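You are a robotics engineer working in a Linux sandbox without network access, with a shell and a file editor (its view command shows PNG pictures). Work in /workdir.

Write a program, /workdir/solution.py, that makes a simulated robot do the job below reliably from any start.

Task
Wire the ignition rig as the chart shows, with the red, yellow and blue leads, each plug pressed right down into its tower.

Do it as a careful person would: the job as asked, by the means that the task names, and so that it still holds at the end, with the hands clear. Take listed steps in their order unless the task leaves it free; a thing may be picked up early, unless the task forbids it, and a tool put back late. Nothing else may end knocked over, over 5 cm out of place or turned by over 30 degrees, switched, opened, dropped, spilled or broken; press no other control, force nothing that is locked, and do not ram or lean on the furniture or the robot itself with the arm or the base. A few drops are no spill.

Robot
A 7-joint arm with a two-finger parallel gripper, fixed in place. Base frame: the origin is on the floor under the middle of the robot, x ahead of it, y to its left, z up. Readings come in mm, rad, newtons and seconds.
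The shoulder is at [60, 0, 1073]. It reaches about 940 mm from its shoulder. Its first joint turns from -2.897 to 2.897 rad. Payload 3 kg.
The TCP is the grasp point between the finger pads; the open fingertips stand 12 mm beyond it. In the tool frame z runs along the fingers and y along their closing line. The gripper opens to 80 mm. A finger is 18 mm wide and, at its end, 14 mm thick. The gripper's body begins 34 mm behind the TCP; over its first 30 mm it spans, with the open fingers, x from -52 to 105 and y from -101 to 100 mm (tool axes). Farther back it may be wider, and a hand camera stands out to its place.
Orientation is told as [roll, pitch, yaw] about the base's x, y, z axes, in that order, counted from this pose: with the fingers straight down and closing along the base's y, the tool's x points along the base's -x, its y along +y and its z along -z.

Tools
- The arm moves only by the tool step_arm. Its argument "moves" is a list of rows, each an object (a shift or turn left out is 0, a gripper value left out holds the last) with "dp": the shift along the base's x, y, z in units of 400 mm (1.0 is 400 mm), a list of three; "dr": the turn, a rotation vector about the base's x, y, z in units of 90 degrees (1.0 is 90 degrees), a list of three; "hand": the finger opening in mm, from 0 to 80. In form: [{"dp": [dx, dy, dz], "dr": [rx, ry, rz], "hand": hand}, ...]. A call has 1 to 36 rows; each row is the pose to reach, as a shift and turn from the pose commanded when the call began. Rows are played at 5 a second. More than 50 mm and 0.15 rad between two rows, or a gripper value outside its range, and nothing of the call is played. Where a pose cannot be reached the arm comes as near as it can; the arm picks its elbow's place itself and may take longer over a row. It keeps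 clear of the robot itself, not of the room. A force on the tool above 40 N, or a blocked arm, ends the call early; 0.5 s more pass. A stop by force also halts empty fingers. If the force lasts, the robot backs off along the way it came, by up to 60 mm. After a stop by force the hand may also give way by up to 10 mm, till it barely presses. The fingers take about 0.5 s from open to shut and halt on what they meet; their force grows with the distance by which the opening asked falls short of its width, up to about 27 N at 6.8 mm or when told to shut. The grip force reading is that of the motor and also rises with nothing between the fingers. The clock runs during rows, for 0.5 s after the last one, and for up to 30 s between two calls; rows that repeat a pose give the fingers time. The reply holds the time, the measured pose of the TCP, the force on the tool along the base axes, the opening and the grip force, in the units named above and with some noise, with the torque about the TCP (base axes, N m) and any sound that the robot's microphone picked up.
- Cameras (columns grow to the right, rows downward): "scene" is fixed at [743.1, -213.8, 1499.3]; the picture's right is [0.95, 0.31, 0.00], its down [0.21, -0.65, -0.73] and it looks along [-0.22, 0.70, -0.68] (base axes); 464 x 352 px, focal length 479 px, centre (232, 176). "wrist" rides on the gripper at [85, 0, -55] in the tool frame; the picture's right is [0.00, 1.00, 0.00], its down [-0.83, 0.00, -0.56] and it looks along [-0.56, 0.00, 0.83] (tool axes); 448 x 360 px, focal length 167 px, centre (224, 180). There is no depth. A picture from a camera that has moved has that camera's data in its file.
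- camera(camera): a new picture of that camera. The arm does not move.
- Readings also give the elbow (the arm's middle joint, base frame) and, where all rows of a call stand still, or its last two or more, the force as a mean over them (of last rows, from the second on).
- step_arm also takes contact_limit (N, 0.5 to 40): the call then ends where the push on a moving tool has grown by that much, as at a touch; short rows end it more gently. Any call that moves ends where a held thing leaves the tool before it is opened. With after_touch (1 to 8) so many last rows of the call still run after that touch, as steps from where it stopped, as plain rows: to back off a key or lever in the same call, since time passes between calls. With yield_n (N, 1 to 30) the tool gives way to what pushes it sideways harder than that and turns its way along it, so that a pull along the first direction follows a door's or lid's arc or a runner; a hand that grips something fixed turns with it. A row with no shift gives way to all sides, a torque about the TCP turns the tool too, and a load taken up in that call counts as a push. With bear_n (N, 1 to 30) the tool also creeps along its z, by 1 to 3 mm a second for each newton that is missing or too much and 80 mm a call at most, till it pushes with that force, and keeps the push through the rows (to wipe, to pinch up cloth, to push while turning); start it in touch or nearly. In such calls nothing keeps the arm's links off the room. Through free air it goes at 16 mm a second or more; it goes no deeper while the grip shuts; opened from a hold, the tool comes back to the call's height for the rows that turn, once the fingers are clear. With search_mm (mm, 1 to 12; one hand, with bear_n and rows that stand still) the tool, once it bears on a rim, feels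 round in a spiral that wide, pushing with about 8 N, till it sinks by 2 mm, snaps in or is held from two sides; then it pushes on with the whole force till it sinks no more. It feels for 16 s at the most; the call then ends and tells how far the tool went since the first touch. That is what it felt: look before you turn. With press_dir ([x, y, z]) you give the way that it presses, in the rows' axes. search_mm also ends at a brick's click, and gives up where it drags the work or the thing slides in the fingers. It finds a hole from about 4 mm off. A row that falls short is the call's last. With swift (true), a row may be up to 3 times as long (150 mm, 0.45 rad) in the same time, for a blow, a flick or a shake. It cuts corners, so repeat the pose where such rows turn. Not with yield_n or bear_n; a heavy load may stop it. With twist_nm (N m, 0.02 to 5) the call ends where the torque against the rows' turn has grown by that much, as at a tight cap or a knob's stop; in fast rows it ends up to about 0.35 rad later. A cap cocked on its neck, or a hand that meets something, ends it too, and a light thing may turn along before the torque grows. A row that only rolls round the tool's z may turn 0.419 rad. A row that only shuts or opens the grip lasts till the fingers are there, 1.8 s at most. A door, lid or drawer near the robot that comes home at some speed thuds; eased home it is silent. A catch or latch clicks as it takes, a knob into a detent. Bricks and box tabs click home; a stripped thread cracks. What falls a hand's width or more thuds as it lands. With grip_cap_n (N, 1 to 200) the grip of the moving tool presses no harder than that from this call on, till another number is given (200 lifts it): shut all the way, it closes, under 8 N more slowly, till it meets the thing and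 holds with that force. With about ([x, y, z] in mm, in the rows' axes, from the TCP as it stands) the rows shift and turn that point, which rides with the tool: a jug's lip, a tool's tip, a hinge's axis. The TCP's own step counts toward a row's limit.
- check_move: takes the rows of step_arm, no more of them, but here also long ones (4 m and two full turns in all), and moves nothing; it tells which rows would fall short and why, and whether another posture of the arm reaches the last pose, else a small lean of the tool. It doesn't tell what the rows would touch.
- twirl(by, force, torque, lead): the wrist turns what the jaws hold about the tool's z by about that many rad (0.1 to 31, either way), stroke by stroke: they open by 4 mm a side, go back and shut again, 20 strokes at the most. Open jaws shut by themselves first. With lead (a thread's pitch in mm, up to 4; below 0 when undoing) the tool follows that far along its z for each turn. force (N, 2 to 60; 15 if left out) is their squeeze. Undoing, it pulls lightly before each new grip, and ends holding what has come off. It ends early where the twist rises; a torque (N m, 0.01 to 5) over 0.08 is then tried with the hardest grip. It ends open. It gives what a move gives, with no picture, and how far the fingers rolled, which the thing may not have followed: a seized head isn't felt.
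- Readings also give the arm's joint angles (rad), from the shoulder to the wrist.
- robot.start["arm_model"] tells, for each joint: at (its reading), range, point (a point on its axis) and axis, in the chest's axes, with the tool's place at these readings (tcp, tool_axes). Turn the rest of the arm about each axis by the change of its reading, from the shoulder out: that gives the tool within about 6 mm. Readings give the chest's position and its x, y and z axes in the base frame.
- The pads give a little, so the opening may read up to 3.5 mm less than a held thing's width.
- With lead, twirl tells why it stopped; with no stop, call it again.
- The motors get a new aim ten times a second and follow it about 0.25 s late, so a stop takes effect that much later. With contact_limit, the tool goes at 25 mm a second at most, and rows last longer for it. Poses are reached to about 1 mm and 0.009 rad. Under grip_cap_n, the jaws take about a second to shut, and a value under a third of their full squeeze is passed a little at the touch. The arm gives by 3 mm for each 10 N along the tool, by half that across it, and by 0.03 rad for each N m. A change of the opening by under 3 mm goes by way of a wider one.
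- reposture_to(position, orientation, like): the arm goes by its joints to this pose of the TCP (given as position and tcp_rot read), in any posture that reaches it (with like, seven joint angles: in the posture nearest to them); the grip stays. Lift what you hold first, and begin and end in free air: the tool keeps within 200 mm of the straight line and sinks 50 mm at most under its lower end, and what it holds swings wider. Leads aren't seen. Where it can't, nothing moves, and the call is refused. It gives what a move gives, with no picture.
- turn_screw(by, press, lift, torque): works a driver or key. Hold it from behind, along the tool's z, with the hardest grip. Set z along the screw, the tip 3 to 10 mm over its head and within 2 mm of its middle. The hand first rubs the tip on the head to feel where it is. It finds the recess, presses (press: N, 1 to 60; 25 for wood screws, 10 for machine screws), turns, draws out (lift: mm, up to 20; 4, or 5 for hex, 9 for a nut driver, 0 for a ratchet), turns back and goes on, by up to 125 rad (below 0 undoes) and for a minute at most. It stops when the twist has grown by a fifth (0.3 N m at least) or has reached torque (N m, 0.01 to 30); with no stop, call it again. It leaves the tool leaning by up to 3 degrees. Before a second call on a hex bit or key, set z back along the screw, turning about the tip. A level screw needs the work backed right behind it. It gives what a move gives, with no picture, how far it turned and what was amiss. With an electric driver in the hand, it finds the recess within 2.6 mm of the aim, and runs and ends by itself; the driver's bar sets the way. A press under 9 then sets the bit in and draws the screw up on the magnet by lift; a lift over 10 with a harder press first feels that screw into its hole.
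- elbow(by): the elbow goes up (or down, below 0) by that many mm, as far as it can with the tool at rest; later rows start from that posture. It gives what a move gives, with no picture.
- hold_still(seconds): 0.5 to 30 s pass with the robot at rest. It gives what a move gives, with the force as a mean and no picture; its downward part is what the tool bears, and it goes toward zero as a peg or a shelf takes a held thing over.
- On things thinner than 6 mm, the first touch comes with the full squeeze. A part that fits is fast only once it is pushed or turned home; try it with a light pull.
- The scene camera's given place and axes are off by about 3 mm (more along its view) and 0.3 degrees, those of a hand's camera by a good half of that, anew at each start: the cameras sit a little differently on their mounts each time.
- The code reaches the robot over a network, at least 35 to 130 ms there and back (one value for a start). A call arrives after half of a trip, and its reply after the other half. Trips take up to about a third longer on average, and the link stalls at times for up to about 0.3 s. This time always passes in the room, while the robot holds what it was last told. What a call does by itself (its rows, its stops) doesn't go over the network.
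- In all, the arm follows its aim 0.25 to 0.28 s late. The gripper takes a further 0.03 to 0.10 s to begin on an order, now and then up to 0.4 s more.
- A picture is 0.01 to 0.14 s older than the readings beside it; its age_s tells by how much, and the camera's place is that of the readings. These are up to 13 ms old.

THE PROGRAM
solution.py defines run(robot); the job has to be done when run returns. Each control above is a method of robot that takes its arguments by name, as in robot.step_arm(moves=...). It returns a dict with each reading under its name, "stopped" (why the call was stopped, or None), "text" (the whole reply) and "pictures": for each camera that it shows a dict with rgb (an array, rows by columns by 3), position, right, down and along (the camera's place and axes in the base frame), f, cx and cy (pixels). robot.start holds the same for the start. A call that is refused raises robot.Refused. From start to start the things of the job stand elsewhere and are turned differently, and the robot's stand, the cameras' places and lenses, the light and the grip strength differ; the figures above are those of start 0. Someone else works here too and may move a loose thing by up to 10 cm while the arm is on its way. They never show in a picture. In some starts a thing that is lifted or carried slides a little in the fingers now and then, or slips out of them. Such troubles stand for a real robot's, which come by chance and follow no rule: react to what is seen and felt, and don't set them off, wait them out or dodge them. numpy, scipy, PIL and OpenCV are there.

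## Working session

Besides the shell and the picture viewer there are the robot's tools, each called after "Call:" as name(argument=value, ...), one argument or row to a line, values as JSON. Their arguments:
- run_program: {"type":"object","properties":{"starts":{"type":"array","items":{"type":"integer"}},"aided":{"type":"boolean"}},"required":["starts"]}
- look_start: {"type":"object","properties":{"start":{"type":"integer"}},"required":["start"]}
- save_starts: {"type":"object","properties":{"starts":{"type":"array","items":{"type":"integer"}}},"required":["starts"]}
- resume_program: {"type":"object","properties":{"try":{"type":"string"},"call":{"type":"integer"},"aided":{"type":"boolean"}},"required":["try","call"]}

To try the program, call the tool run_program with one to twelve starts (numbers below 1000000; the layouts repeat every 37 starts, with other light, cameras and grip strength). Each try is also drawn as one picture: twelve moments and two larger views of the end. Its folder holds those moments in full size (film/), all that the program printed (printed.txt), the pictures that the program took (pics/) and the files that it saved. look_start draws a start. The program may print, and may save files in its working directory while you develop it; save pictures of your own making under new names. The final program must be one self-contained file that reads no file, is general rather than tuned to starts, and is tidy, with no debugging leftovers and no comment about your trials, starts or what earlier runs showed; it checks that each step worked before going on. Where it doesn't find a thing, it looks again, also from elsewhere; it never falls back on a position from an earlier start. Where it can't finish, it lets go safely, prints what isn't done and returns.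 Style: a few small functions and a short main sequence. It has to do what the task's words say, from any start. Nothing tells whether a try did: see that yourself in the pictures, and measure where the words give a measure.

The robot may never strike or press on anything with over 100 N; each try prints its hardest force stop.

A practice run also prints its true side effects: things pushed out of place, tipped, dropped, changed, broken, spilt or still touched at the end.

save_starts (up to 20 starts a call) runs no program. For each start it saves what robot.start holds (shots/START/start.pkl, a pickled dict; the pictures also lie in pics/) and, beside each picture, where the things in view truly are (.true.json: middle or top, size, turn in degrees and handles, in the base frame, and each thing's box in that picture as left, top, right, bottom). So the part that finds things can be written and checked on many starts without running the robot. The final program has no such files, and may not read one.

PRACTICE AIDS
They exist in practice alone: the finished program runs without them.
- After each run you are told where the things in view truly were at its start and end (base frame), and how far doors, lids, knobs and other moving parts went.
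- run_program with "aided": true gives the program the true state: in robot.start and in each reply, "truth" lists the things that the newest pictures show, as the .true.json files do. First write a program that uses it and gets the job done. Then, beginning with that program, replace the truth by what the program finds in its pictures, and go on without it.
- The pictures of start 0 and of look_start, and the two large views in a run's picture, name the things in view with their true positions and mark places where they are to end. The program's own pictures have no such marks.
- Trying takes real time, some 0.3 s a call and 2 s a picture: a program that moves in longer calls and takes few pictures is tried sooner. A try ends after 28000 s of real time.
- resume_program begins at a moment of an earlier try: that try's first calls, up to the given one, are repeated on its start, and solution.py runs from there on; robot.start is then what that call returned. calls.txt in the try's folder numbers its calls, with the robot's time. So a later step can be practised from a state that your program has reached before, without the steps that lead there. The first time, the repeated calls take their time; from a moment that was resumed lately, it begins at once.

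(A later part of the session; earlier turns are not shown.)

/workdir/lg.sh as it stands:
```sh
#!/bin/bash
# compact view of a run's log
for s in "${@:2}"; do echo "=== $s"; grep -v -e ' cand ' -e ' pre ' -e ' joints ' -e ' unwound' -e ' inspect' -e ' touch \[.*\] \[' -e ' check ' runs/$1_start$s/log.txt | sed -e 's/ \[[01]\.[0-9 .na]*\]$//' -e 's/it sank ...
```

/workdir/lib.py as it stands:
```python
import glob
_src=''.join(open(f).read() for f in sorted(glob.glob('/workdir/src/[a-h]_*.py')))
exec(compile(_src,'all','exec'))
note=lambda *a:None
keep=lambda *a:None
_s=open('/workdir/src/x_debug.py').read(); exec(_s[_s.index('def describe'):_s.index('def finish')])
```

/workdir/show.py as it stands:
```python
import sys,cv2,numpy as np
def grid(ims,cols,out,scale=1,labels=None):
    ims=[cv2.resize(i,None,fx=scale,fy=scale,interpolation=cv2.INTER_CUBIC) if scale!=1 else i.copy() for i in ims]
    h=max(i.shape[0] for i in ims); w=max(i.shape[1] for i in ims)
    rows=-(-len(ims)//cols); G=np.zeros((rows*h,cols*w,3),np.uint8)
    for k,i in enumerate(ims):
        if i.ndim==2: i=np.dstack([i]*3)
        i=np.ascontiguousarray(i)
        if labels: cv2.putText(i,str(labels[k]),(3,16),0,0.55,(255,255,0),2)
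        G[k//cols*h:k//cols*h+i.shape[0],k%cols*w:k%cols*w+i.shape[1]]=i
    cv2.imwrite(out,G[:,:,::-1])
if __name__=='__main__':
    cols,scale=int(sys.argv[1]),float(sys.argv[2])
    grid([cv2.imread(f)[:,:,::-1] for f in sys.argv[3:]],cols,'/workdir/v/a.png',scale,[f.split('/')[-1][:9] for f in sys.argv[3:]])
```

```bash
cd /workdir; ./lg.sh 014 8 24 3
```

```text
=== 8
19 rig [526.4 473.8 854.4 315.7] [ 0.3 1.5 -0.1] 0.85 0.73
33 options ['b-290H:39', 'b-214H:34', 'b75H:45', 'b-290:13', 'b-214:5', 'coil:22', 'dcentre:18', 'b-290H:38', 'b-214H:34', 'b75H:40', 'b-290:7', 'b-214:2', 'coil:22', 'dcentre:18']
42 close red at [-263 69 -76] out -163 axis 59 err [ 0.2 -0.3 0.6] yaw-1 tilt 3/3
43 plan red None->block -214 end [-128 90] cost 2.7 from [-259 71 -69] tcp [ 0 0 22] spin 0 lean 0 picklean 3 outlet -130 turn 33
49 shut 14.9 [ 0.3 -0.2 0.6]
53 hold red at [-216 7 -49] out -130 axis -175 err [ 0.3 -0.5 0.1] yaw-0 tilt 0/1 14.9
55 ! in row 6: sank [] [-0 -1 2]
55 search [ 0.5 -1.1 -0 ] [-0 -1 2]
72 options ['dcentre:4', 'coil:12', 'b-290H:38', 'b-214H:36', 'b75H:39']
81 close red at [-228 80 -90] out -52 axis 163 err [-0.2 -0.5 0.7] yaw+1 tilt 3/4
82 plan red None->dcentre end [-217 9] cost 6.8 from [-231 84 -83] tcp [ 0 0 22] spin 0 lean 0 picklean 12 outlet 110 turn -198
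89 shut 15.2 [-0.4 0.1 0.2]
94 hold red at [-17 5 32] out 110 axis 20 err [ 0.5 1.2 -0.2] yaw-1 tilt 0/1 15.2
96 ! in row 6: sank ['heard: snap'] [ 2 1 -1]
96 search [ 1.4 0.4 -0.3] [ 2 1 -1]
112 options ['coil:0', 'dcentre:32']
121 close red at [-221 7 -73] out -147 axis 177 err [ 0.3 0 -0.3] yaw-1 tilt 4/6
122 plan red None->coil end [-43 75] cost 0.2 from [-218 10 -65] tcp [ 0 0 22] spin 0 lean 15 picklean 19 outlet 60 turn -153
128 shut 15.1 [-0.2 -0.7 -0.2]
133 hold red at [-110 4 31] out 60 axis 19 err [0.1 0.2 1.9] yaw-1 tilt 0/5 15.0
135 ! in row 6: sank [] [-0 0 -1]
135 search [1.5 0.8 4 ] [-0 0 -1]
141 ! ['heard: snap'] [-5 -6 25]
141 thumb coil True 0.1 [-5 -6 25]
156 options ['b-75H:38', 'b75H:34', 'b214H:38', 'd1:2', 't1:8']
165 close yellow at [ 112 -130 -79] out 151 axis 98 err [ 0.6 -1.4 -0.1] yaw-3 tilt 24/25
166 plan yellow None->d1 end [-74 -89] cost 1.9 from [ 115 -130 -71] tcp [ 0 0 26] spin 0 lean 30 picklean 23 outlet -140 turn 77
172 shut 15.1 [ 0.1 0.2 -0.4]
176 hold yellow at [-50 -3 32] out -140 axis 21 err [ 1.3 0.7 -0.5] yaw-1 tilt 0/1 15.0
178 ! in row 6: sank ['heard: snap'] [-0 -0 1]
178 search [-0.7 -0.9 -0.8] [-0 -0 1]
194 options ['t1:3', 'd1:33']
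203 close yellow at [-73 -94 -72] out -60 axis -169 err [ 0.5 -1.1 -0.8] yaw+3 tilt 6/5
204 plan yellow None->t1 end [-108 -51] cost 2.5 from [-76 -90 -65] tcp [ 0 0 26] spin -180 lean 30 picklean 29 outlet -110 turn -52
210 shut 15.0 [-1.2 0.1 -0.1]
214 hold yellow at [81 -4 31] out -110 axis -42 err [-0.3 -0.6 -0.3] yaw+3 tilt 0/1 15.0
216 ! in row 6: sank ['heard: snap'] [-1 -0 1]
216 search [ 0.7 -0.4 -0.5] [-1 -0 1]
232 options ['b-75H:40', 'b75H:51', 'b214H:36', 'b290H:40', 'b75:33', 'b214:16', 'b290:12', 't2:24', 'd2:21', 'b-75H:37', 'b75H:36', 'b214H:35', 'b290H:37', 'b214:3', 'b290:7', 't2:21', 'd2:
241 close blue at [240 50 -76] out -105 axis -82 err [-0 -1.2 0.3] yaw-1 tilt 2/0
242 plan blue None->block 214 end [369 -21] cost 2.7 from [241 54 -69] tcp [ 0 0 22] spin 0 lean 0 picklean 2 outlet -140 turn -35
248 shut 15.1
252 hold blue at [211 7 -50] out -140 axis 40 err [-0.1 -0.5 0.7] yaw+1 tilt 0/2 15.0
254 ! in row 6: sank [] [ 1 -0 2]
254 search [-1 -1.1 0.1] [ 1 -0 2]
270 options ['d2:6', 't2:13', 'b-75H:41', 'b75H:50', 'b214H:38', 'b290H:41']
279 close blue at [368 -29 -90] out -41 axis 170 err [-0.4 -1.6 0.6] yaw+1 tilt 1/0
280 plan blue None->d2 end [215 11] cost 5.9 from [364 -26 -83] tcp [ 0 0 22] spin -180 lean 15 picklean 16 outlet 170 turn -149
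286 shut 15.2 [-0.7 -0.3 -0.8]
291 hold blue at [12 -1 31] out 170 axis 123 err [-0.7 1.3 0.1] yaw+1 tilt 0/0 15.2
293 ! in row 6: sank [] [-0 0 2]
293 search [ 0.5 -1.1 5.9] [-0 0 2]
299 thumb d2 True 6.0 [-2 -3 25]
315 options ['t2:0', 'd2:32']
324 close blue at [209 10 -73] out -165 axis 144 err [-0.4 -1 -0.3] yaw-3 tilt 5/5
325 plan blue None->t2 end [-64 14] cost 0.1 from [213 12 -65] tcp [ 0 0 22] spin 0 lean 15 picklean 12 outlet 120 turn -74
331 shut 15.2 [-0.7 -0.1 -0.3]
335 hold blue at [120 4 31] out 120 axis 120 err [-0.2 -0.3 -0.2] yaw-1 tilt 0/1 15.1
337 ! in row 6: sank ['heard: snap'] [ 1 -0 -0]
337 search [ 1 -0 -1] [ 1 -0 -0]
353 options ['d2:1']
362 close blue at [13 2 16] out 174 axis 27 err [ 0.2 -0.9 -0.4] yaw-0 tilt 8/7
363 plan blue d2->d2 end [82 69] cost 0.5 from [18 2 23] tcp [ 0 0 17] spin 0 lean 15 picklean 9 outlet 40 turn -135
369 shut 15.1 [ 0.7 -0.8 0.3]
372 TROUBLE the plug did not come with the fingers
386 options [None, None, None, None, 'b-75H:44', 'b75H:46', 'b214H:40', 'b290H:44', 'd2:17']
395 close blue at [121 5 9] out 117 axis -155 err [ 1.5 -1.1 -0.9] yaw-4 tilt 3/0
396 plan blue t2->d2 end [13 -5] cost 17.3 from [123 1 16] tcp [ 0 0 22] spin 0 lean 15 picklean 15 outlet 140 turn 22
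402 shut 15.1 [ 0 1.2 -0.3]
403 ! ['heard: pop'] [ 0 -0 -1]
406 hold blue at [13 4 32] out 140 axis -128 err [ 0.1 -0.5 -0.5] yaw-5 tilt 0/0 15.0
408 ! in row 6: sank [] [ 1 -0 0]
408 search [ 0.3 -0.5 2.7] [ 1 -0 0]
414 ! ['heard: snap'] [-7 -6 25]
414 thumb d2 True -0.0 [-7 -6 25]
429 options ['t2:38', 'b-75H:54', 'b75H:51', 'b214H:45', 'b290H:49']
438 close blue at [-9 17 18] out -120 axis 156 err [ 4.4 -1.6 6.2] yaw-13 tilt 96/77
447 close blue at [12 4 9] out 138 axis -72 err [ 0.2 -0.9 -0.5] yaw-2 tilt 0/0
448 plan blue d2->block 214 end [ 265 -135] HANG cost 45.7 from [15 0 16] tcp [ 0 0 22] spin 0 lean 0 picklean 0 outlet -20 turn -158
454 shut 15.0 [-0.5 -0.2 0.2]
455 ! ['heard: pop']
459 TROUBLE the lead caught on something or slipped out
473 options [None, None, None, None, None, None, None, None, None, None, None, None, None, None, None, None]
473 TROUBLE no blue plug can be taken
=== 24
19 rig [522.9 323.6 854.6 311.1] [ 2.2 -2.5 -2.7] 0.8 0.64
34 options ['b-290H:42', 'b-214H:38', 'b75H:42', 'b-290:15', 'b-214:6', 'coil:25', 'dcentre:21', 'b-290H:36', 'b-214H:33', 'b75H:40', 'b-290:5', 'b-214:2', 'coil:21', 'dcentre:18']
43 close red at [-255 47 -76] out -127 axis 153 err [-1.4 1.1 0.5] yaw-1 tilt 5/5
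44 plan red None->block -214 end [-175 82] cost 1.7 from [-253 51 -69] tcp [ 0 0 22] spin 0 lean 15 picklean 17 outlet -130 turn -3
50 shut 15.2 [ 0.7 -0.8 -0.4]
54 hold red at [-217 7 -50] out -130 axis 143 err [-1.1 0.8 0.1] yaw-2 tilt 0/1 15.2
56 ! in row 6: sank [] [-1 -0 1]
56 search [ 0.1 -0 0 ] [-1 -0 1]
72 options ['dcentre:6', 'coil:11', 'b-290H:38', 'b-214H:35', 'b75H:42']
81 close red at [-200 67 -76] out 19 axis -153 err [-0.5 0.5 0.7] yaw+1 tilt 1/2
82 plan red None->dcentre end [-215 10] cost 5.9 from [-205 65 -69] tcp [ 0 0 22] spin 0 lean 15 picklean 16 outlet 60 turn 42
88 shut 15.6 [-0.3 0.5 -0.2]
92 hold red at [-14 5 32] out 60 axis -79 err [-0.6 -0 0.4] yaw+1 tilt 0/0 15.6
94 ! in row 6: sank ['heard: snap'] [ 2 1 -2]
94 search [-0.1 -1.3 0.2] [ 2 1 -2]
110 options ['coil:2', 'dcentre:34']
119 close red at [-218 7 -72] out -120 axis 140 err [-1.3 1 -0.8] yaw+0 tilt 5/5
120 plan red None->coil end [24 69] cost 1.5 from [-217 12 -65] tcp [ 0 0 22] spin -180 lean 30 picklean 29 outlet 60 turn 179
126 shut 15.4 [-0.2 -0.8 0.6]
131 hold red at [-111 4 32] out 60 axis -165 err [2.5 1 2.3] yaw+2 tilt 0/22 15.4
133 ! in row 6: sank [] [ 0 -0 3]
133 search [-4.4 -0.1 0.9] [ 0 -0 3]
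138 thumb coil False -5.5 [-0 -0 -0]
165 options [None, 'b-290H:43', 'b-214H:39', 'b75H:42']
174 close red at [-13 4 10] out 48 axis -139 err [-0.7 0.5 0.1] yaw-1 tilt 3/1
175 plan red dcentre->block -214 end [-230 -135] HANG cost 38.7 from [-16 0 16] tcp [ 0 0 22] spin 0 lean 15 picklean 18 outlet 50 turn 2
181 shut 15.2 [-0.6 0 -0.4]
182 ! ['heard: pop'] [-1 -1 -1]
186 hold red at [-212 14 -51] out 50 axis -130 err [-0.8 -0 0 ] yaw-1 tilt 0/2 15.1
188 ! in row 6: sank [] [-0 -0 0]
188 search [ 0.4 0 -1 ] [-0 -0 0]
205 options [None, None, 'b-290H:50', 'b-214H:49', 'b75H:54']
214 close red at [-215 14 -73] out 84 axis -134 err [-0.4 0.9 -1.4] yaw-0 tilt 4/4
215 plan red None->block -214 end [-245 -105] HANG cost 48.1 from [-216 10 -66] tcp [-2 1 20] spin -15 lean 30 picklean 34 outlet 80 turn -4
221 shut 15.3 [ 0.6 -0.7 0 ]
226 hold red at [-214 15 -50] out 80 axis -115 err [ 0.5 -0.5 -0.5] yaw-1 tilt 0/1 15.3
228 ! in row 6: sank [] [ 0 -1 2]
228 search [ 0.9 0.3 -1.6] [ 0 -1 2]
245 options ['dcentre:37', 'coil:39', 'b-290H:49', 'b-214H:45', 'b75H:50']
254 close red at [-239 -130 -88] out 50 axis 140 err [-0.4 0.1 0.6] yaw-0 tilt 90/90
263 close red at [-239 -130 -88] out 50 axis 139 err [-0.4 0.1 0.6] yaw-0 tilt 90/90
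272 close red at [-216 15 -73] out 95 axis -151 err [-0.3 1.3 -1.5] yaw-0 tilt 4/4
273 plan red None->block -214 end [-230 -120] HANG cost 45.2 from [-216 10 -66] tcp [ 3 0 25] spin 0 lean 45 picklean 43 outlet 100 turn 7
279 shut 15.0 [-0.7 -0.6 -0.5]
284 hold red at [-216 14 -50] out 100 axis -154 err [-0.1 0.3 -0.8] yaw-1 tilt 0/0 15.2
286 ! in row 6: sank []
286 search [ 0.4 -0.6 -1.5]
302 options [None, None, 'b-290H:51', 'b-214H:47', 'b75H:50']
311 close red at [-217 14 -73] out 104 axis -127 err [-1 1.4 -1 ] yaw-0 tilt 2/4
312 plan red None->block -214 end [-275 -90] HANG cost 47.0 from [-216 10 -66] tcp [ 0 0 26] spin 0 lean 30 picklean 29 outlet 120 turn 17
318 shut 15.5 [ 0.4 -0.8 0.3]
323 hold red at [-216 14 -50] out 120 axis 40 err [-0 0.8 -0.3] yaw+1 tilt 0/0 15.5
325 ! in row 6: sank [] [-1 -0 1]
325 search [ 0.4 -0.8 -1 ] [-1 -0 1]
341 options ['dcentre:29', 'coil:31', 'b-290H:51', 'b-214H:47', 'b75H:54']
350 close red at [-237 -89 -88] out 30 axis 120 err [-1.2 0.7 0.4] yaw-1 tilt 90/90
351 plan red None->dcentre end [-216 12] cost 31.2 from [-243 -84 -92] tcp [ 8 -5 7] spin -30 lean 90 picklean 0 outlet -70 turn -41
357 touch [ 0.8 0.9 -10.7]
359 TROUBLE the fingers met something beside the plug
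373 options ['dcentre:38', 'coil:39', 'b-290H:52', 'b-214H:49', 'b75H:60']
382 close red at [-246 -95 -88] out 27 axis 117 err [-0.9 0.5 0.2] yaw+0 tilt 90/90
392 close red at [-246 -95 -88] out 27 axis 117 err [-0.9 0.4 0.2] yaw-0 tilt 90/90
393 plan red None->coil end [-217 11] cost 39.4 from [-251 -90 -92] tcp [ 6 -4 7] spin -35 lean 90 picklean 0 outlet -150 turn -122
399 shut 14.8 [-0 -1.1 0.3]
404 hold red at [-116 -2 32] out -150 axis 66 err [ 0.7 0.7 -1.6] yaw-10 tilt 0/3 14.8
406 ! in row 6: sank [] [-1 -1 1]
406 search [-2 1.8 1.3] [-1 -1 1]
412 ! ['heard: snap'] [-5 -4 24]
412 thumb coil True -0.5 [-5 -4 24]
428 options ['dcentre:5', 'dcentre:0']
437 close red at [-116 -4 9] out -139 axis -33 err [-0.7 1.3 -0.5] yaw-1 tilt 0/0
438 plan red coil->dcentre end [-216 11] cost 0.2 from [-112 -1 16] tcp [ 0 0 22] spin 0 lean 15 picklean 15 outlet 110 turn -110
444 shut 15.3 [ 1.1 -0.4 -0.3]
445 ! ['heard: pop'] [ 0 0 -0]
448 hold red at [-17 3 32] out 110 axis 110 err [ 0.7 1.5 -0.3] yaw-2 tilt 0/0 15.2
450 ! in row 6: sank ['heard: snap'] [ 1 -0 1]
450 search [ 1.5 -1 -1.1] [ 1 -0 1]
466 options ['b-75H:38', 'b75H:35', 'b214H:38', 'd1:2', 't1:9']
475 close yellow at [ 145 -103 -82] out 90 axis 77 err [-0.1 0.4 0.6] yaw-2 tilt 37/36
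476 plan yellow None->d1 end [-75 -90] cost 2.7 from [ 146 -103 -74] tcp [-2 0 20] spin 0 lean 30 picklean 9 outlet -150 turn 124
482 shut 15.5 [-0.2 0.4 0.1]
487 hold yellow at [-51 -3 31] out -150 axis -150 err [ 0.1 -0.4 0.8] yaw+1 tilt 0/1 15.5
489 ! in row 6: sank ['heard: snap'] [-0 -1 1]
489 search [-1.5 1 0.2] [-0 -1 1]
505 options ['t1:1', 'd1:33']
514 close yellow at [-74 -95 -72] out -77 axis -85 err [-0.5 0.7 0.2] yaw+2 tilt 6/6
515 plan yellow None->t1 end [-116 -40] cost 1.3 from [-75 -92 -65] tcp [ 0 0 22] spin -180 lean 15 picklean 21 outlet -110 turn -33
521 shut 15.3 [-1.1 -0.9 0.4]
525 hold yellow at [79 -5 31] out -110 axis -141 err [3.2 0.6 6.8] yaw+2 tilt 0/7 15.2
527 ! in row 6: sank ['heard: snap'] [ 1 -0 -1]
527 search [-2 0.9 6.3] [ 1 -0 -1]
544 options ['b-75H:40', 'b75H:39', 'b214H:37', 'b290H:40', 'b214:6', 'b290:9', 't2:24', 'd2:20', 'b-75H:36', 'b75H:44', 'b214H:32', 'b290H:37', 'b214:7', 'b290:5', 't2:20', 'd2:16']
553 close blue at [325 75 -77] out 36 axis 103 err [0.1 0.4 0.4] yaw+1 tilt 19/19
554 plan blue None->block 290 end [238 63] cost 5.2 from [321 75 -70] tcp [ 0 0 22] spin 0 lean 15 picklean 19 outlet -10 turn -49
560 shut 15.5 [ 0.5 -0.9 -1.2]
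564 hold blue at [295 8 -52] out -10 axis 65 err [-0.8 0.5 0.7] yaw-1 tilt 0/1 15.5
566 ! in row 6: sank []
566 search [ 6.1 0.2 -0.5]
583 options ['d2:1', 't2:9', 'b-75H:42', 'b75H:36', 'b214H:35', 'b290H:39']
592 close blue at [234 57 -76] out -120 axis -167 err [-1.1 0.4 0.2] yaw-0 tilt 7/7
593 plan blue None->d2 end [295 10] cost 1.3 from [236 60 -69] tcp [ 0 0 22] spin -180 lean 15 picklean 11 outlet 40 turn 161
599 shut 15.5 [-0.4 0.2 -0.7]
601 ! in row 3: the held thing left the tool []
603 TROUBLE the lead caught on something or slipped out
617 options ['b-75H:42', 'b75H:39', 'b214H:37', 'b290H:40', 'd2:3', 't2:11']
626 close blue at [232 55 -77] out -121 axis 173 err [-1.1 0.4 0.1] yaw-1 tilt 13/12
627 plan blue None->d2 end [295 10] cost 2.8 from [233 59 -69] tcp [ 0 0 17] spin -180 lean 15 picklean 23 outlet 40 turn 160
633 shut 15.6 [-0.3 -0.4 0.3]
638 hold blue at [19 2 32] out 40 axis 90 err [ 0.8 -0.6 0.9] yaw-0 tilt 0/1 15.6
640 ! in row 6: sank ['heard: snap'] [-0 -0 2]
640 search [ 1.4 -0.5 0.1] [-0 -0 2]
656 options ['t2:2', 'd2:40']
665 close blue at [297 4 -73] out -86 axis -65 err [-0.6 0.6 -0.4] yaw+1 tilt 4/5
666 plan blue None->t2 end [76 51] cost 1.9 from [297 8 -66] tcp [ 0 0 22] spin -180 lean 15 picklean 12 outlet 160 turn -114
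672 shut 15.3 [-0.4 0.4 0.5]
676 hold blue at [118 2 31] out 160 axis -8 err [ 0 -0.2 -0.1] yaw-3 tilt 1/1 15.2
678 ! in row 6: sank ['heard: snap'] [-0 -0 -1]
678 search [-1.1 -0.9 -0.6] [-0 -0 -1]
=== 3
19 rig [584.2 396.6 854.5 315.4] [ 0.1 -0.3 -0.9] 0.85 0.73
33 options ['b-290H:37', 'b-214H:34', 'b-75H:38', 'b-290:5', 'b-214:6', 'b-75:15', 'coil:23', 'dcentre:19', 'b-290H:37', 'b-214H:34', 'b-75H:34', 'b-290:11', 'b-214:3', 'coil:20', 'dcentre:1
42 close red at [-184 -58 -76] out -103 axis -27 err [-1 -1.3 0.3] yaw+1 tilt 5/5
43 plan red None->block -214 end [-305 66] cost 3.0 from [-183 -54 -69] tcp [ 0 0 22] spin 0 lean 15 picklean 17 outlet -130 turn -27
50 shut 15.5 [-0 0.2 -0 ]
54 hold red at [-216 7 -51] out -130 axis -141 err [-1.2 0.2 -0.4] yaw+0 tilt 0/1 15.4
56 ! in row 6: sank [] [ 0 -1 3]
56 search [ 0.6 -1.3 0.2] [ 0 -1 3]
73 options ['dcentre:6', 'coil:8', 'b-290H:47', 'b-214H:43', 'b-75H:45']
82 close red at [-312 118 -92] out 112 axis 82 err [-0.4 -0.5 0.6] yaw-1 tilt 19/19
83 plan red None->dcentre end [-215 10] cost 5.8 from [-310 116 -84] tcp [ 0 0 22] spin 0 lean 30 picklean 16 outlet 60 turn -48
89 shut 15.2 [ 0.1 -0.5 0.1]
93 hold red at [-14 4 32] out 60 axis 13 err [-0.6 -0.9 0.7] yaw-1 tilt 0/0 15.2
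95 ! in row 6: sank ['heard: snap'] [-1 -1 -1]
95 search [ 0.2 0.1 -0.6] [-1 -1 -1]
111 options ['coil:0', 'dcentre:32']
120 close red at [-219 14 -73] out 133 axis 172 err [-1.4 -0.7 -0.5] yaw+1 tilt 5/5
121 plan red None->coil end [24 69] cost 0.1 from [-217 10 -66] tcp [ 0 0 22] spin 0 lean 15 picklean 12 outlet 60 turn -74
127 shut 15.4 [-0.5 -0.2 -0.2]
131 hold red at [-111 5 32] out 60 axis -120 err [-0.5 -0.4 -1 ] yaw+1 tilt 0/1 15.4
133 ! in row 6: sank ['heard: snap'] [ 1 2 -4]
133 search [ 0.3 0.7 -1.4] [ 1 2 -4]
149 options ['b-75H:36', 'b75H:35', 'b214H:38', 'b-75:4', 't1:21', 'd1:17', 'b-75H:35', 'b75H:50', 'b214H:41', 'b75:1', 't1:20', 'd1:16']
158 close yellow at [ 103 -121 -78] out 133 axis 103 err [-0.6 -0.9 0.4] yaw-2 tilt 20/20
159 plan yellow None->block 75 end [-159 -108] cost 0.9 from [ 105 -122 -70] tcp [ 0 0 22] spin 0 lean 30 picklean 15 outlet 120 turn -9
165 shut 15.4 [-0.7 -0.3 -0.4]
169 hold yellow at [ 73 -88 -50] out 120 axis 84 err [ 0.7 -1.2 -0.8] yaw-3 tilt 0/1 15.3
171 ! in row 6: sank [] [-1 1 -0]
171 search [ 0.7 -1.1 -0.6] [-1 1 -0]
188 options ['d1:10', 't1:17', 'b-75H:43', 'b75H:47', 'b214H:44']
197 close yellow at [-172 -115 -78] out -77 axis -169 err [-0.5 -1.4 0.1] yaw+2 tilt 32/31
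198 plan yellow None->d1 end [ 76 -89] cost 9.6 from [-176 -111 -73] tcp [ 0 0 26] spin -180 lean 0 picklean 32 outlet -40 turn 36
204 shut 15.2 [-1.4 -0.4 -0.4]
208 hold yellow at [-43 -4 31] out -40 axis -130 err [ 0.8 -2.3 -0.1] yaw+3 tilt 0/1 15.2
210 ! in row 6: sank ['heard: snap'] [ 0 -1 2]
210 search [ 0.4 1 -0 ] [ 0 -1 2]
226 options ['t1:1', 'd1:33']
235 close yellow at [ 79 -85 -73] out 74 axis 7 err [-0.2 -1.7 -0.1] yaw-1 tilt 4/5
236 plan yellow None->t1 end [ 14 -51] cost 0.7 from [ 78 -89 -65] tcp [ 0 0 22] spin 0 lean 30 picklean 29 outlet -140 turn 147
242 shut 15.4
247 hold yellow at [79 -1 32] out -140 axis -12 err [ 0.4 -0.8 2.9] yaw+8 tilt 0/7 15.3
249 ! in row 6: sank ['heard: snap'] [ 1 0 -0]
249 search [-0.8 -1.5 1.4] [ 1 0 -0]
251 ! ['out of reach, approached as far as the arm can: row 5 (row 5: the arm is stretched; short by 4.0 mm and 0.0 rad)'] [-0 1 0]
265 options [None, None, None, None, None, None, None, 't2:40', None, None, None, None, None, None, None, 't2:38', None]
274 close blue at [202 94 -90] out -31 axis 46 err [-0.8 -0.8 -0.5] yaw-0 tilt 59/64
276 plan blue None->t2 end [345 -19] cost 39.2 from [203 100 -85] tcp [-3 -6 9] spin -114 lean 75 picklean 16 outlet 100 turn -241
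282 shut 14.6 [-0.8 -0 -0.7]
288 hold blue at [121 4 32] out 100 axis 28 err [-0.3 0.6 -0.9] yaw-2 tilt 0/5 14.6
290 ! in row 6: sank [] [ 1 -1 0]
290 search [2.3 2.3 3.2] [ 1 -1 0]
296 ! ['heard: snap'] [-4 -4 25]
296 thumb t2 True 0.0 [-4 -4 25]
323 options [None, None, None, None, None, 'b-75H:42', 'b75H:52', 'b214H:40', 'b290H:43', 'd2:22']
332 close blue at [121 6 8] out 100 axis -150 err [ 0.7 -0.4 -1.1] yaw-3 tilt 3/1
333 plan blue t2->d2 end [ 52 -19] cost 22.5 from [122 1 15] tcp [-2 0 25] spin 0 lean 30 picklean 31 outlet 20 turn -81
339 shut 15.2 [ 0.1 0.1 -0.8]
340 ! ['heard: pop'] [-0 0 -0]
343 hold blue at [19 2 31] out 20 axis 149 err [-0.9 -0.8 -1.3] yaw-4 tilt 0/3 15.2
345 ! in row 6: sank [] [ 1 -0 5]
345 search [ 1.7 1.3 12.1] [ 1 -0 5]
348 TROUBLE the plug did not go in
375 options [None, None, None, None, None, None, None, 't2:39', None]
384 close blue at [ 155 -130 -92] out 64 axis 152 err [-0.7 -0.5 0.4] yaw-0 tilt 83/80
386 plan blue None->t2 end [ 53 -69] cost 41.2 from [ 147 -130 -90] tcp [-2 -7 9] spin -103 lean 75 picklean 8 outlet 90 turn 14
389 TROUBLE the plug is not where it was seen
404 options ['b-75H:104', 'b75H:83', 'b214H:109', 'b290H:100', 'b-75:122', 'b214:49', 't2:40', None, None, None, None, None, None, None, None, None, None, None]
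413 close blue at [ 155 -130 -92] out 64 axis 152 err [-0.6 -0.6 0.3] yaw-1 tilt 83/80
415 plan blue None->t2 end [ 61 -80] cost 49.9 from [ 147 -130 -90] tcp [-2 -7 9] spin -104 lean 75 picklean 8 outlet 90 turn 14
421 shut 15.0
425 hold blue at [122 5 32] out 90 axis -161 err [0.7 0.1 0.4] yaw-1 tilt 0/1 15.0
427 ! in row 6: sank []
427 search [ 1.3 -0.8 1.9]
433 ! ['heard: snap'] [-7 -2 27]
433 thumb t2 True -0.1 [-7 -2 27]
460 options ['b-75H:49', 'b75H:47', 'b214H:43', 'b290H:46', 'd2:18']
469 close blue at [122 5 9] out 89 axis -160 err [ 0 -0.2 -0.2] yaw-3 tilt 3/1
470 plan blue t2->d2 end [139 58] cost 19.3 from [122 1 16] tcp [ 0 0 30] spin 0 lean 0 picklean 3 outlet 20 turn -69
476 shut 18.2 [-2.8 2.2 -1 ]
478 TROUBLE the plug did not come with the fingers
505 options ['b-75H:52', 'b75H:50', 'b214H:52', 'b290H:54', 'd2:26']
514 close blue at [121 5 9] out 95 axis -177 err [-0.9 -0.4 -0 ] yaw-4 tilt 3/1
516 plan blue t2->d2 end [ 81 -60] cost 27.5 from [121 1 16] tcp [-2 -1 15] spin 30 lean 30 picklean 28 outlet 170 turn 74
522 shut 15.5 [-0.1 0.5 -0.2]
523 ! ['heard: pop'] [-0 1 -0]
526 hold blue at [11 1 33] out 170 axis -65 err [-0.4 0.1 -0.3] yaw+4 tilt 0/1 15.4
528 ! in row 6: sank [] [-2 -1 8]
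528 search [-1.5 -2.8 15.2] [-2 -1 8]
531 TROUBLE the plug did not go in
546 options ['b-75H:56', 'b75H:57', 'b214H:55', 'b290H:61', 'b-75:32', 'b75:11', 'b214:16', 't2:27', 'd2:26', None, None, None, None, None, None, None, None, None]
555 close blue at [ 137 -135 -84] out 88 axis 144 err [-0.5 0.3 0.6] yaw-5 tilt 50/46
556 plan blue None->block 75 end [ 63 -135] cost 9.9 from [ 133 -135 -77] tcp [-2 -1 15] spin 29 lean 30 picklean 22 outlet 90 turn -14
562 shut 15.5 [-1.8 -1.3 -2.2]
566 hold blue at [ 76 -88 -51] out 90 axis -61 err [-2.4 -2.5 10.9] yaw+14 tilt 0/26 14.7
568 ! in row 6: sank [] [-1 2 2]
568 search [ 9.3 5.8 -1.3] [-1 2 2]
585 options [None, None, None, None, None, None]
585 TROUBLE no blue plug can be taken
```

```bash
cd /workdir; cat dbg.py; cat t_why.py; cat t_hand2.py; ls runs/014_start24/pics | head -20; ls runs/014_start24/pics | wc -l
```

```text
from lib import *
import pickle
from show import grid as G
np.set_printoptions(precision=2,suppress=True,linewidth=200)
def cmp(plug,truth,col):
    c=apply(plug,(4.5,0,10)); T=[t for t in truth if t['name']==col+' plug']
    t=min(T,key=lambda t:np.linalg.norm(c-t['centre']))
    return (c-t['centre']).round(1), round(wrap(bearing(plug[:3,0])-t['yaw'])), round(np.degrees(np.arccos(plug[2,2]))-t['tilt']), t['tilt']
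def crop(pic,plugs,mid,half=45,size=200,mask=None):
    u,v,d=project(pic,np.asarray(mid,float)); h=half*pic['f']/d; s=size/(2*h)
    M=np.array([[s,0,-(u-h)*s],[0,s,-(v-h)*s]])
    im=pic['rgb'] if mask is None else np.dstack([(np.clip(mask,0,1)*255).astype(np.uint8)]*3)
    im=cv2.warpAffine(im,M,(size,size),flags=cv2.INTER_CUBIC)
    for plug,colr in zip(plugs,[(0,255,0),(255,0,255),(0,255,255)]):
        for a,b in (((0,0,-14),(0,0,34)),((0,0,26),(22,0,26))):
            q=np.stack(project(pic,apply(plug,[a,b]))[:2],1)@M[:,:2].T+M[:,2]
            cv2.line(im,tuple(q[0].round().astype(int)),tuple(q[1].round().astype(int)),colr,1,cv2.LINE_AA)
        q=np.stack(project(pic,apply(plug,ring(8,16)))[:2],1)@M[:,:2].T+M[:,2]
        cv2.polylines(im,[q.round().astype(np.int32)],True,colr,1,cv2.LINE_AA)
    return im
import glob
def kept(folder,kind):
    out=[]
    with open(folder+'/kept.pkl','rb') as f:
        while True:
            try: k=pickle.load(f)
            except Exception: break
            if k[0]==kind: out.append(k[1:])
    return out
def world_of(d):
    W=World(d['rig']); W.__dict__.update(d); W.seated={k:Seated(*v) for k,v in W.seated.items()}; return W
from dbg import *
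import sys
def why(W,colour,plug,tower):
    L=np.linalg.inv(W.rig)@plug
    T=plug@GRIPS; up=T[:,2,2]<-.45; st=strain(T)<1; f=W.room(T,finger_points(28))>1; h=W.room(T,HAND_POINTS)>2
    g,tools,pc=picks(W,plug)
    lean=np.degrees(np.arccos(np.clip(-g[:,2,2],-1,1))).round()
    print(colour,middle_of(L).round(),'z',L[:3,2].round(2),'x',L[:3,0].round(2),'up',up.sum(),'st',(up&st).sum(),'f',(up&f).sum(),'h',(up&h).sum(),'fh',(up&f&h).sum(),'picks',len(g),'leans',np.unique(lean),'best',pc[:1])
    if len(g):
        outlets=np.arange(0,360,10.); P=(W.socket(tower,outlets)@g[:,None]).reshape(-1,4,4)
        r=strain(P)<1; f=W.room(lift(6)@P,finger_points(23))>1; h=W.room(lift(6)@P,HAND_POINTS)>2; h0=W.room(P,HAND_POINTS)>0
        p=next(plans(W,Job(0,colour,plug,None,tower,None)),None)
        print('    places',len(P),'reach',r.sum(),'f',f.sum(),'h',(h&h0).sum(),'fh',(f&h&h0).sum(),'all',(r&f&h&h0).sum(),None if p is None else describe(W,p))
if __name__=='__main__':
  for s,n in ((8,198),(8,394),(11,76),(11,237),(11,443),(16,0),(24,0),(9,0)):
    seen=set()
    for k,d,tr in kept(f'runs/013_start{s}','state'):
        if n and k!=n: continue
        W=world_of(d['world'])
        for plug in d['loose']:
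            key=tuple((middle_of(plug)/25).round())
            if plug[2,2]<.7 and plug[2,2]>-.5 and key not in seen:
                seen.add(key); print(s,k,end=' '); why(W,d['colour'],plug,WIRING[d['colour']][1])
from dbg import *
import sys
ims=[];ms=[]
for f in sorted(glob.glob(sys.argv[1])):
    W=world_of(kept(f,'plan')[0][1]['world'])
    for n,d,truth in kept(f,'hand'):
        p=d['picture']; plug=p['tool']@d['hold']; v=View(p,W.rig,W.gains); col=d['colour']
        ims.append(crop(p,[plug],middle_of(plug),40,220))
        ms.append(crop(p,[plug],middle_of(plug),40,220,mask=np.where(v.ground<plug[2,3]+8,v.cover[col]*.7+.3,0)))
G(ims[:6]+ms[:6]+ims[6:12]+ms[6:12],6,'v/a.png')
000_scene.json
000_scene.png
000_wrist.json
000_wrist.png
001_scene.json
001_scene.png
004_wrist.json
004_wrist.png
008_wrist.json
008_wrist.png
012_wrist.json
012_wrist.png
015_wrist.json
015_wrist.png
019_wrist.json
019_wrist.png
023_wrist.json
023_wrist.png
032_wrist.json
032_wrist.png
336
```

```bash
cd /workdir; ./lg.sh 014 9 11 16 27 1 20 22 | grep -v -e options -e 'sank' | awk '/===/ || /TROUBLE/ || /plan/ || /thumb/ || /!/ || /touch/' | cut -c1-150
```

```text
=== 9
43 plan red None->block -214 end [-243 87] cost 1.9 from [-193 48 -69] tcp [ 0 0 22] spin 0 lean 15 picklean 12 outlet 10 turn 5
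83 plan red None->dcentre end [-218 10] cost 13.1 from [-245 86 -83] tcp [ 0 0 22] spin -180 lean 15 picklean 11 outlet -120 turn -120
122 plan red None->coil end [-56 -69] cost 3.6 from [-212 11 -66] tcp [ 0 0 22] spin -180 lean 30 picklean 27 outlet -30 turn -52
160 plan yellow None->d1 end [-74 -89] cost 1.3 from [ 148 -156 -71] tcp [ 0 0 22] spin 0 lean 15 picklean 11 outlet -160 turn 115
178 ! ['heard: snap'] [-4 -4 24]
178 thumb d1 True 0.1 [-4 -4 24]
203 plan yellow None->t1 end [-122 -27] cost 1.2 from [-75 -92 -65] tcp [ 0 0 22] spin -180 lean 15 picklean 19 outlet -110 turn -33
241 plan blue None->block 214 end [386 6] cost 4.2 from [249 18 -69] tcp [ 0 0 22] spin 0 lean 15 picklean 11 outlet -180 turn -9
279 plan blue None->d2 end [215 11] cost 8.9 from [382 -10 -88] tcp [ 1 0 30] spin 0 lean 15 picklean 23 outlet 40 turn -101
318 plan blue None->t2 end [76 51] cost 4.3 from [213 12 -65] tcp [ 0 0 22] spin 0 lean 0 picklean 4 outlet 110 turn -70
=== 11
56 plan red None->dcentre end [ 98 215] cost 17.2 from [-399 5 -83] tcp [ 0 0 22] spin -180 lean 15 picklean 19 outlet 70 turn 123
108 plan red dcentre->block -214 end [-245 -120] HANG cost 34.7 from [-16 0 16] tcp [ 0 0 22] spin 0 lean 15 picklean 13 outlet -140 turn 151
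115 ! ['heard: pop'] [ 1 0 -1]
148 plan red None->block -214 end [-288 -149] cost 0.5 from [-227 18 -54] tcp [ 0 0 22] spin 0 lean 15 picklean 31 outlet 170 turn -9
186 plan red None->dcentre end [-215 10] cost 1.3 from [-287 -153 -70] tcp [ 0 0 22] spin -180 lean 15 picklean 11 outlet 90 turn 180
225 plan red None->coil end [-16 80] cost 1.2 from [-215 9 -66] tcp [ 0 0 22] spin -180 lean 15 picklean 16 outlet 60 turn 110
264 plan yellow None->d1 end [ 75 -89] cost 1.5 from [-140 -146 -69] tcp [ 0 0 22] spin -180 lean 15 picklean 13 outlet -30 turn 23
302 plan yellow None->t1 end [ 22 -40] cost 1.2 from [ 78 -89 -65] tcp [ 0 0 22] spin -180 lean 15 picklean 17 outlet -110 turn -28
340 plan blue None->block 214 end [108 83] cost 7.8 from [281 17 -72] tcp [ 0 0 30] spin 0 lean 0 picklean 21 outlet 40 turn -23
379 plan blue None->t2 end [216 11] cost 26.6 from [107 83 -82] tcp [-3 3 15] spin -225 lean 30 picklean 30 outlet 130 turn 149
419 plan blue t2->d2 end [215 11] cost 2.9 from [123 -1 16] tcp [-2 0 20] spin 0 lean 30 picklean 32 outlet 140 turn 10
426 ! ['heard: pop'] [ 0 0 -1]
457 plan blue None->t2 end [-46 51] cost 1.0 from [214 12 -66] tcp [-2 0 20] spin 0 lean 30 picklean 24 outlet 110 turn -22
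=== 16
44 plan red None->block -214 end [-329 -24] cost 1.0 from [-198 35 -69] tcp [ 0 0 22] spin 0 lean 30 picklean 36 outlet -140 turn -4
83 plan red None->dcentre end [-215 10] cost 0.2 from [-335 -32 -69] tcp [ 0 0 22] spin 0 lean 15 picklean 14 outlet 110 turn -9
121 plan red None->coil end [-43 75] cost 1.9 from [-213 12 -66] tcp [ 0 0 22] spin -180 lean 15 picklean 13 outlet 60 turn 71
160 plan yellow None->block 75 end [-152 -137] cost 2.4 from [ 109 -117 -70] tcp [ 0 0 22] spin -180 lean 15 picklean 32 outlet -90 turn 5
199 plan yellow None->d1 end [ 75 -90] cost 5.8 from [-166 -141 -72] tcp [ 0 0 26] spin -180 lean 0 picklean 29 outlet -30 turn 67
237 plan yellow None->t1 end [ 22 -40] cost 13.3 from [ 78 -89 -65] tcp [ 5 0 31] spin 0 lean 45 picklean 50 outlet -40 turn -2
275 plan blue None->block 290 end [190 37] cost 5.8 from [252 36 -69] tcp [ 0 0 22] spin 0 lean 0 picklean 9 outlet 0 turn -17
314 plan blue None->d2 end [295 10] cost 4.1 from [190 36 -69] tcp [-1 0 30] spin -180 lean 15 picklean 13 outlet 50 turn 182
353 plan blue None->t2 end [66 61] cost 2.0 from [297 8 -65] tcp [ 0 0 22] spin -180 lean 15 picklean 10 outlet 160 turn -123
371 thumb t2 False -8.0 [ 0 0 -0]
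396 plan blue None->t2 end [66 61] cost 36.6 from [-30 86 -93] tcp [ 9 -0 28] spin -0 lean 75 picklean 26 outlet 0 turn -76
=== 27
43 plan red None->block -214 end [-352 -18] cost 0.8 from [-250 51 -69] tcp [ 0 0 22] spin 0 lean 0 picklean 8 outlet 140 turn -19
81 plan red None->dcentre end [-215 10] cost 3.6 from [-337 -16 -71] tcp [ 0 0 22] spin -180 lean 30 picklean 37 outlet 90 turn 175
121 plan red None->coil end [-16 80] cost 2.0 from [-214 12 -65] tcp [ 0 0 22] spin 0 lean 15 picklean 10 outlet 60 turn -135
140 ! ['heard: snap'] [-5 -8 25]
140 thumb coil True -0.2 [-5 -8 25]
165 plan yellow None->d1 end [ 76 -89] cost 1.6 from [-108 -168 -69] tcp [ 0 0 22] spin -180 lean 15 picklean 14 outlet -30 turn -41
203 plan yellow None->t1 end [ 22 -40] cost 5.4 from [ 77 -89 -65] tcp [ 1 0 30] spin 0 lean 15 picklean 13 outlet -110 turn 22
241 plan blue None->block 214 end [186 -47] cost 4.8 from [329 14 -70] tcp [ 0 0 22] spin 0 lean 15 picklean 15 outlet -130 turn 39
279 plan blue None->t2 end [215 10] cost 31.8 from [160 -39 -83] tcp [-4 -8 7] spin -114 lean 90 picklean 28 outlet 90 turn -1
284 touch [ 0.9 1.4 -13.6]
286 TROUBLE the fingers met something beside the plug
311 plan blue None->block 214 end [ 235 -120] HANG cost 38.5 from [214 11 -65] tcp [ 0 0 22] spin 0 lean 30 picklean 29 outlet -120 turn 13
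350 plan blue None->d2 end [215 11] cost 4.0 from [ 213 -181 -76] tcp [-1 0 30] spin 0 lean 15 picklean 38 outlet 40 turn -144
390 plan blue None->t2 end [76 51] cost 0.1 from [217 11 -65] tcp [ 0 0 22] spin 0 lean 15 picklean 10 outlet 110 turn -64
=== 1
43 plan red None->block -214 end [-96 88] cost 5.7 from [-291 111 -84] tcp [-2 -1 15] spin 30 lean 30 picklean 18 outlet 30 turn 9
81 plan red None->block -214 end [-230 -120] HANG cost 35.3 from [-215 11 -65] tcp [ 0 0 22] spin -180 lean 15 picklean 15 outlet -40 turn -84
121 plan red None->dcentre end [-215 9] cost 0.1 from [-210 -180 -69] tcp [ 0 0 22] spin 0 lean 15 picklean 13 outlet 110 turn -34
159 plan red None->coil end [-43 75] cost 1.2 from [-214 10 -65] tcp [ 0 0 22] spin -180 lean 15 picklean 16 outlet 60 turn 76
198 plan yellow None->d1 end [-75 -90] cost 6.5 from [194 -31 -72] tcp [ 0 0 22] spin -180 lean 0 picklean 28 outlet -140 turn -63
236 plan yellow d1->d1 end [-76 -91] cost 30.9 from [-47 -0 17] tcp [ 0 0 22] spin 0 lean 0 picklean 2 outlet -140 turn -3
243 ! ['heard: pop'] [-0 -1 0]
274 plan yellow d1->d1 end [-76 -90] cost 32.8 from [-47 0 17] tcp [ 0 0 22] spin 0 lean 15 picklean 15 outlet -140 turn -0
281 ! ['heard: pop'] [-1 -0 1]
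312 plan yellow d1->d1 end [-75 -90] cost 34.8 from [-47 0 17] tcp [ 0 0 22] spin 0 lean 15 picklean 15 outlet -140 turn -1
319 ! ['heard: pop'] [-0 -0 -0]
329 thumb d1 False -4.9
354 plan yellow None->t1 end [-75 -89] cost 35.3 from [-27 -12 12] tcp [-0 -8 10] spin -90 lean 60 picklean 55 outlet 90 turn -249
357 ! ['out of reach, approached as far as the arm can: row 2 (row 2: joint 6 at its end (1 is at the shoulder); short by 3.0 mm and 0.087 rad)']
359 ! ['out of reach, approached as far as the arm can: row 2 (row 2: joint 6 at its end (1 is at the shoulder); short by 3.0 mm and 0.052 rad)'] [-0 
360 ! ['out of reach, approached as far as the arm can: row 4 (row 4: joint 6 at its end (1 is at the shoulder); short by 4.0 mm and 0.035 rad)'] [-0 
360 touch [ 12.2 -1.6 -38.6]
362 TROUBLE the fingers met something beside the plug
386 plan yellow None->t1 end [-75 -89] cost 37.0 from [-27 -12 12] tcp [-0 -8 10] spin 90 lean 60 picklean 56 outlet 0 turn 22
403 ! in row 12: limit ['heard: snap'] [-0 -0 1]
404 thumb t1 True -0.4 [-1 3 25]
430 plan yellow None->d1 end [162 0] cost 1.4 from [-73 -91 -65] tcp [ 0 0 22] spin -180 lean 15 picklean 20 outlet 40 turn 114
470 plan yellow t1->t1 end [14 51] cost 0.2 from [82 0 16] tcp [ 0 0 22] spin 0 lean 15 picklean 15 outlet 120 turn 128
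477 ! ['heard: pop'] [-1 -0 -1]
508 plan blue None->block 214 end [298 87] cost 10.0 from [236 55 -75] tcp [-2 1 20] spin -15 lean 30 picklean 22 outlet 150 turn 69
547 plan blue None->d2 end [215 11] cost 2.2 from [290 91 -83] tcp [ 2 0 20] spin 0 lean 30 picklean 31 outlet 40 turn -204
587 plan blue None->t2 end [76 51] cost 4.6 from [213 12 -65] tcp [-2 -1 15] spin 30 lean 30 picklean 23 outlet 110 turn 0
=== 20
43 plan red None->block -214 end [-217 70] cost 1.6 from [-259 56 -69] tcp [ 0 0 22] spin 0 lean 15 picklean 6 outlet 140 turn 81
82 plan red None->dcentre end [-216 11] cost 13.3 from [-226 63 -80] tcp [-2 -8 10] spin 77 lean 60 picklean 14 outlet 60 turn 105
87 touch [ -1.1 1.1 -23.7]
89 TROUBLE the fingers met something beside the plug
113 plan red None->dcentre end [-216 12] cost 9.5 from [-218 63 -75] tcp [ 0 0 22] spin -180 lean 15 picklean 35 outlet 90 turn 141
153 plan red None->coil end [-16 80] cost 9.2 from [-213 11 -65] tcp [ 0 0 12] spin -210 lean 45 picklean 45 outlet 60 turn -36
192 plan yellow None->d1 end [-75 -89] cost 2.2 from [123 -99 -69] tcp [ 0 0 22] spin -180 lean 30 picklean 25 outlet -150 turn -112
236 plan yellow None->t1 end [-116 -40] cost 22.0 from [-78 -88 -65] tcp [-2 4 12] spin -240 lean 45 picklean 42 outlet 90 turn -77
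245 TROUBLE the plug did not come with the fingers
269 plan yellow None->t1 end [-116 -40] cost 26.8 from [-78 -88 -64] tcp [-2 4 10] spin -240 lean 45 picklean 43 outlet -50 turn -216
272 ! ['out of reach, approached as far as the arm can: row 5 (row 5: joint 6 at its end (1 is at the shoulder); short by 4.0 mm and 0.087 rad)'] [-0 
274 ! ['out of reach, approached as far as the arm can: row 1 (row 1: joint 6 at its end (1 is at the shoulder); short by 8.0 mm and 0.035 rad)'] [-1 
275 ! ['out of reach, approached as far as the arm can: row 2 (row 2: joint 6 at its end (1 is at the shoulder); short by 6.0 mm and 0.017 rad)']
275 touch [ 43.3 5 -83.1]
277 TROUBLE the fingers met something beside the plug
302 plan yellow None->t1 end [-116 -40] cost 14.9 from [-78 -88 -64] tcp [-3 3 15] spin -45 lean 30 picklean 25 outlet -110 turn 86
320 ! ['heard: snap'] [-3 -3 24]
320 thumb t1 True -0.1 [-3 -3 24]
346 plan blue None->block 214 end [391 23] cost 0.7 from [197 51 -69] tcp [ 0 0 22] spin 0 lean 15 picklean 14 outlet -130 turn -11
384 plan blue None->d2 end [214 9] cost 6.4 from [397 24 -85] tcp [ 0 0 22] spin -180 lean 15 picklean 12 outlet -180 turn -190
403 thumb d2 True 2.9 [-2 -3 20]
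428 plan blue None->t2 end [-65 0] cost 0.1 from [213 10 -66] tcp [ 0 0 22] spin 0 lean 15 picklean 9 outlet 120 turn -50
466 plan blue d2->d2 end [82 69] cost 6.1 from [16 0 20] tcp [ 0 0 22] spin 0 lean 15 picklean 11 outlet 30 turn -145
483 ! in row 12: limit ['heard: snap'] [-1 -0 1]
484 thumb d2 True -0.3 [-2 -3 23]
=== 22
43 plan red None->block -214 end [-349 -7] cost 1.6 from [-242 22 -69] tcp [ 0 0 22] spin -180 lean 15 picklean 17 outlet -40 turn 6
82 plan red None->dcentre end [-216 11] cost 2.0 from [-345 -3 -70] tcp [ 0 0 17] spin -15 lean 30 picklean 23 outlet 110 turn -55
120 plan red None->coil end [-43 75] cost 0.1 from [-213 11 -66] tcp [ 0 0 22] spin 0 lean 15 picklean 10 outlet 60 turn 27
158 plan yellow None->block -75 end [126 -86] cost 8.4 from [-113 -160 -80] tcp [ 2 0 20] spin -179 lean 30 picklean 41 outlet -70 turn -13
196 plan yellow None->block -75 end [ 169 -106] cost 2.3 from [-76 -85 -66] tcp [ 0 0 22] spin -180 lean 15 picklean 56 outlet 90 turn -3
236 plan yellow None->d1 end [-75 -90] cost 21.3 from [ 174 -116 -78] tcp [-4 3 17] spin -36 lean 30 picklean 24 outlet -120 turn 232
255 ! ['heard: snap'] [-5 -8 24]
255 thumb d1 True -0.3 [-5 -8 24]
280 plan yellow None->t1 end [-87 -69] cost 2.1 from [-76 -90 -65] tcp [ 0 0 22] spin -180 lean 30 picklean 36 outlet -150 turn -228
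320 plan blue None->block 75 end [181 44] cost 7.6 from [346 -64 -69] tcp [ 0 0 22] spin 0 lean 15 picklean 14 outlet 80 turn -81
358 plan blue None->block 214 end [ 235 -105] HANG cost 37.6 from [ 73 -90 -64] tcp [ 0 0 26] spin 0 lean 0 picklean 5 outlet -20 turn -103
398 plan blue None->block 214 end [ 289 -105] cost 1.3 from [210 14 -59] tcp [ 0 0 22] spin -180 lean 30 picklean 15 outlet -40 turn -3
436 plan blue None->t2 end [215 10] cost 20.1 from [ 305 -112 -88] tcp [-2 -8 10] spin 78 lean 60 picklean 15 outlet 60 turn 159
450 ! in row 6: the force on the tool passed its limit at 40 N (the readings are from after the stop) [] [-0 -1 1]
456 ! ['heard: snap'] [-6 -2 24]
456 thumb t2 True -0.6 [-6 -2 24]
481 plan blue t2->d2 end [215 10] cost 0.4 from [122 0 16] tcp [ 0 0 22] spin 0 lean 15 picklean 13 outlet 40 turn -15
488 ! ['heard: pop'] [-1 -1 -0]
519 plan blue None->t2 end [76 51] cost 0.2 from [215 7 -65] tcp [ 0 0 22] spin 0 lean 15 picklean 14 outlet 110 turn -85
531 ! ['heard: snap']
```

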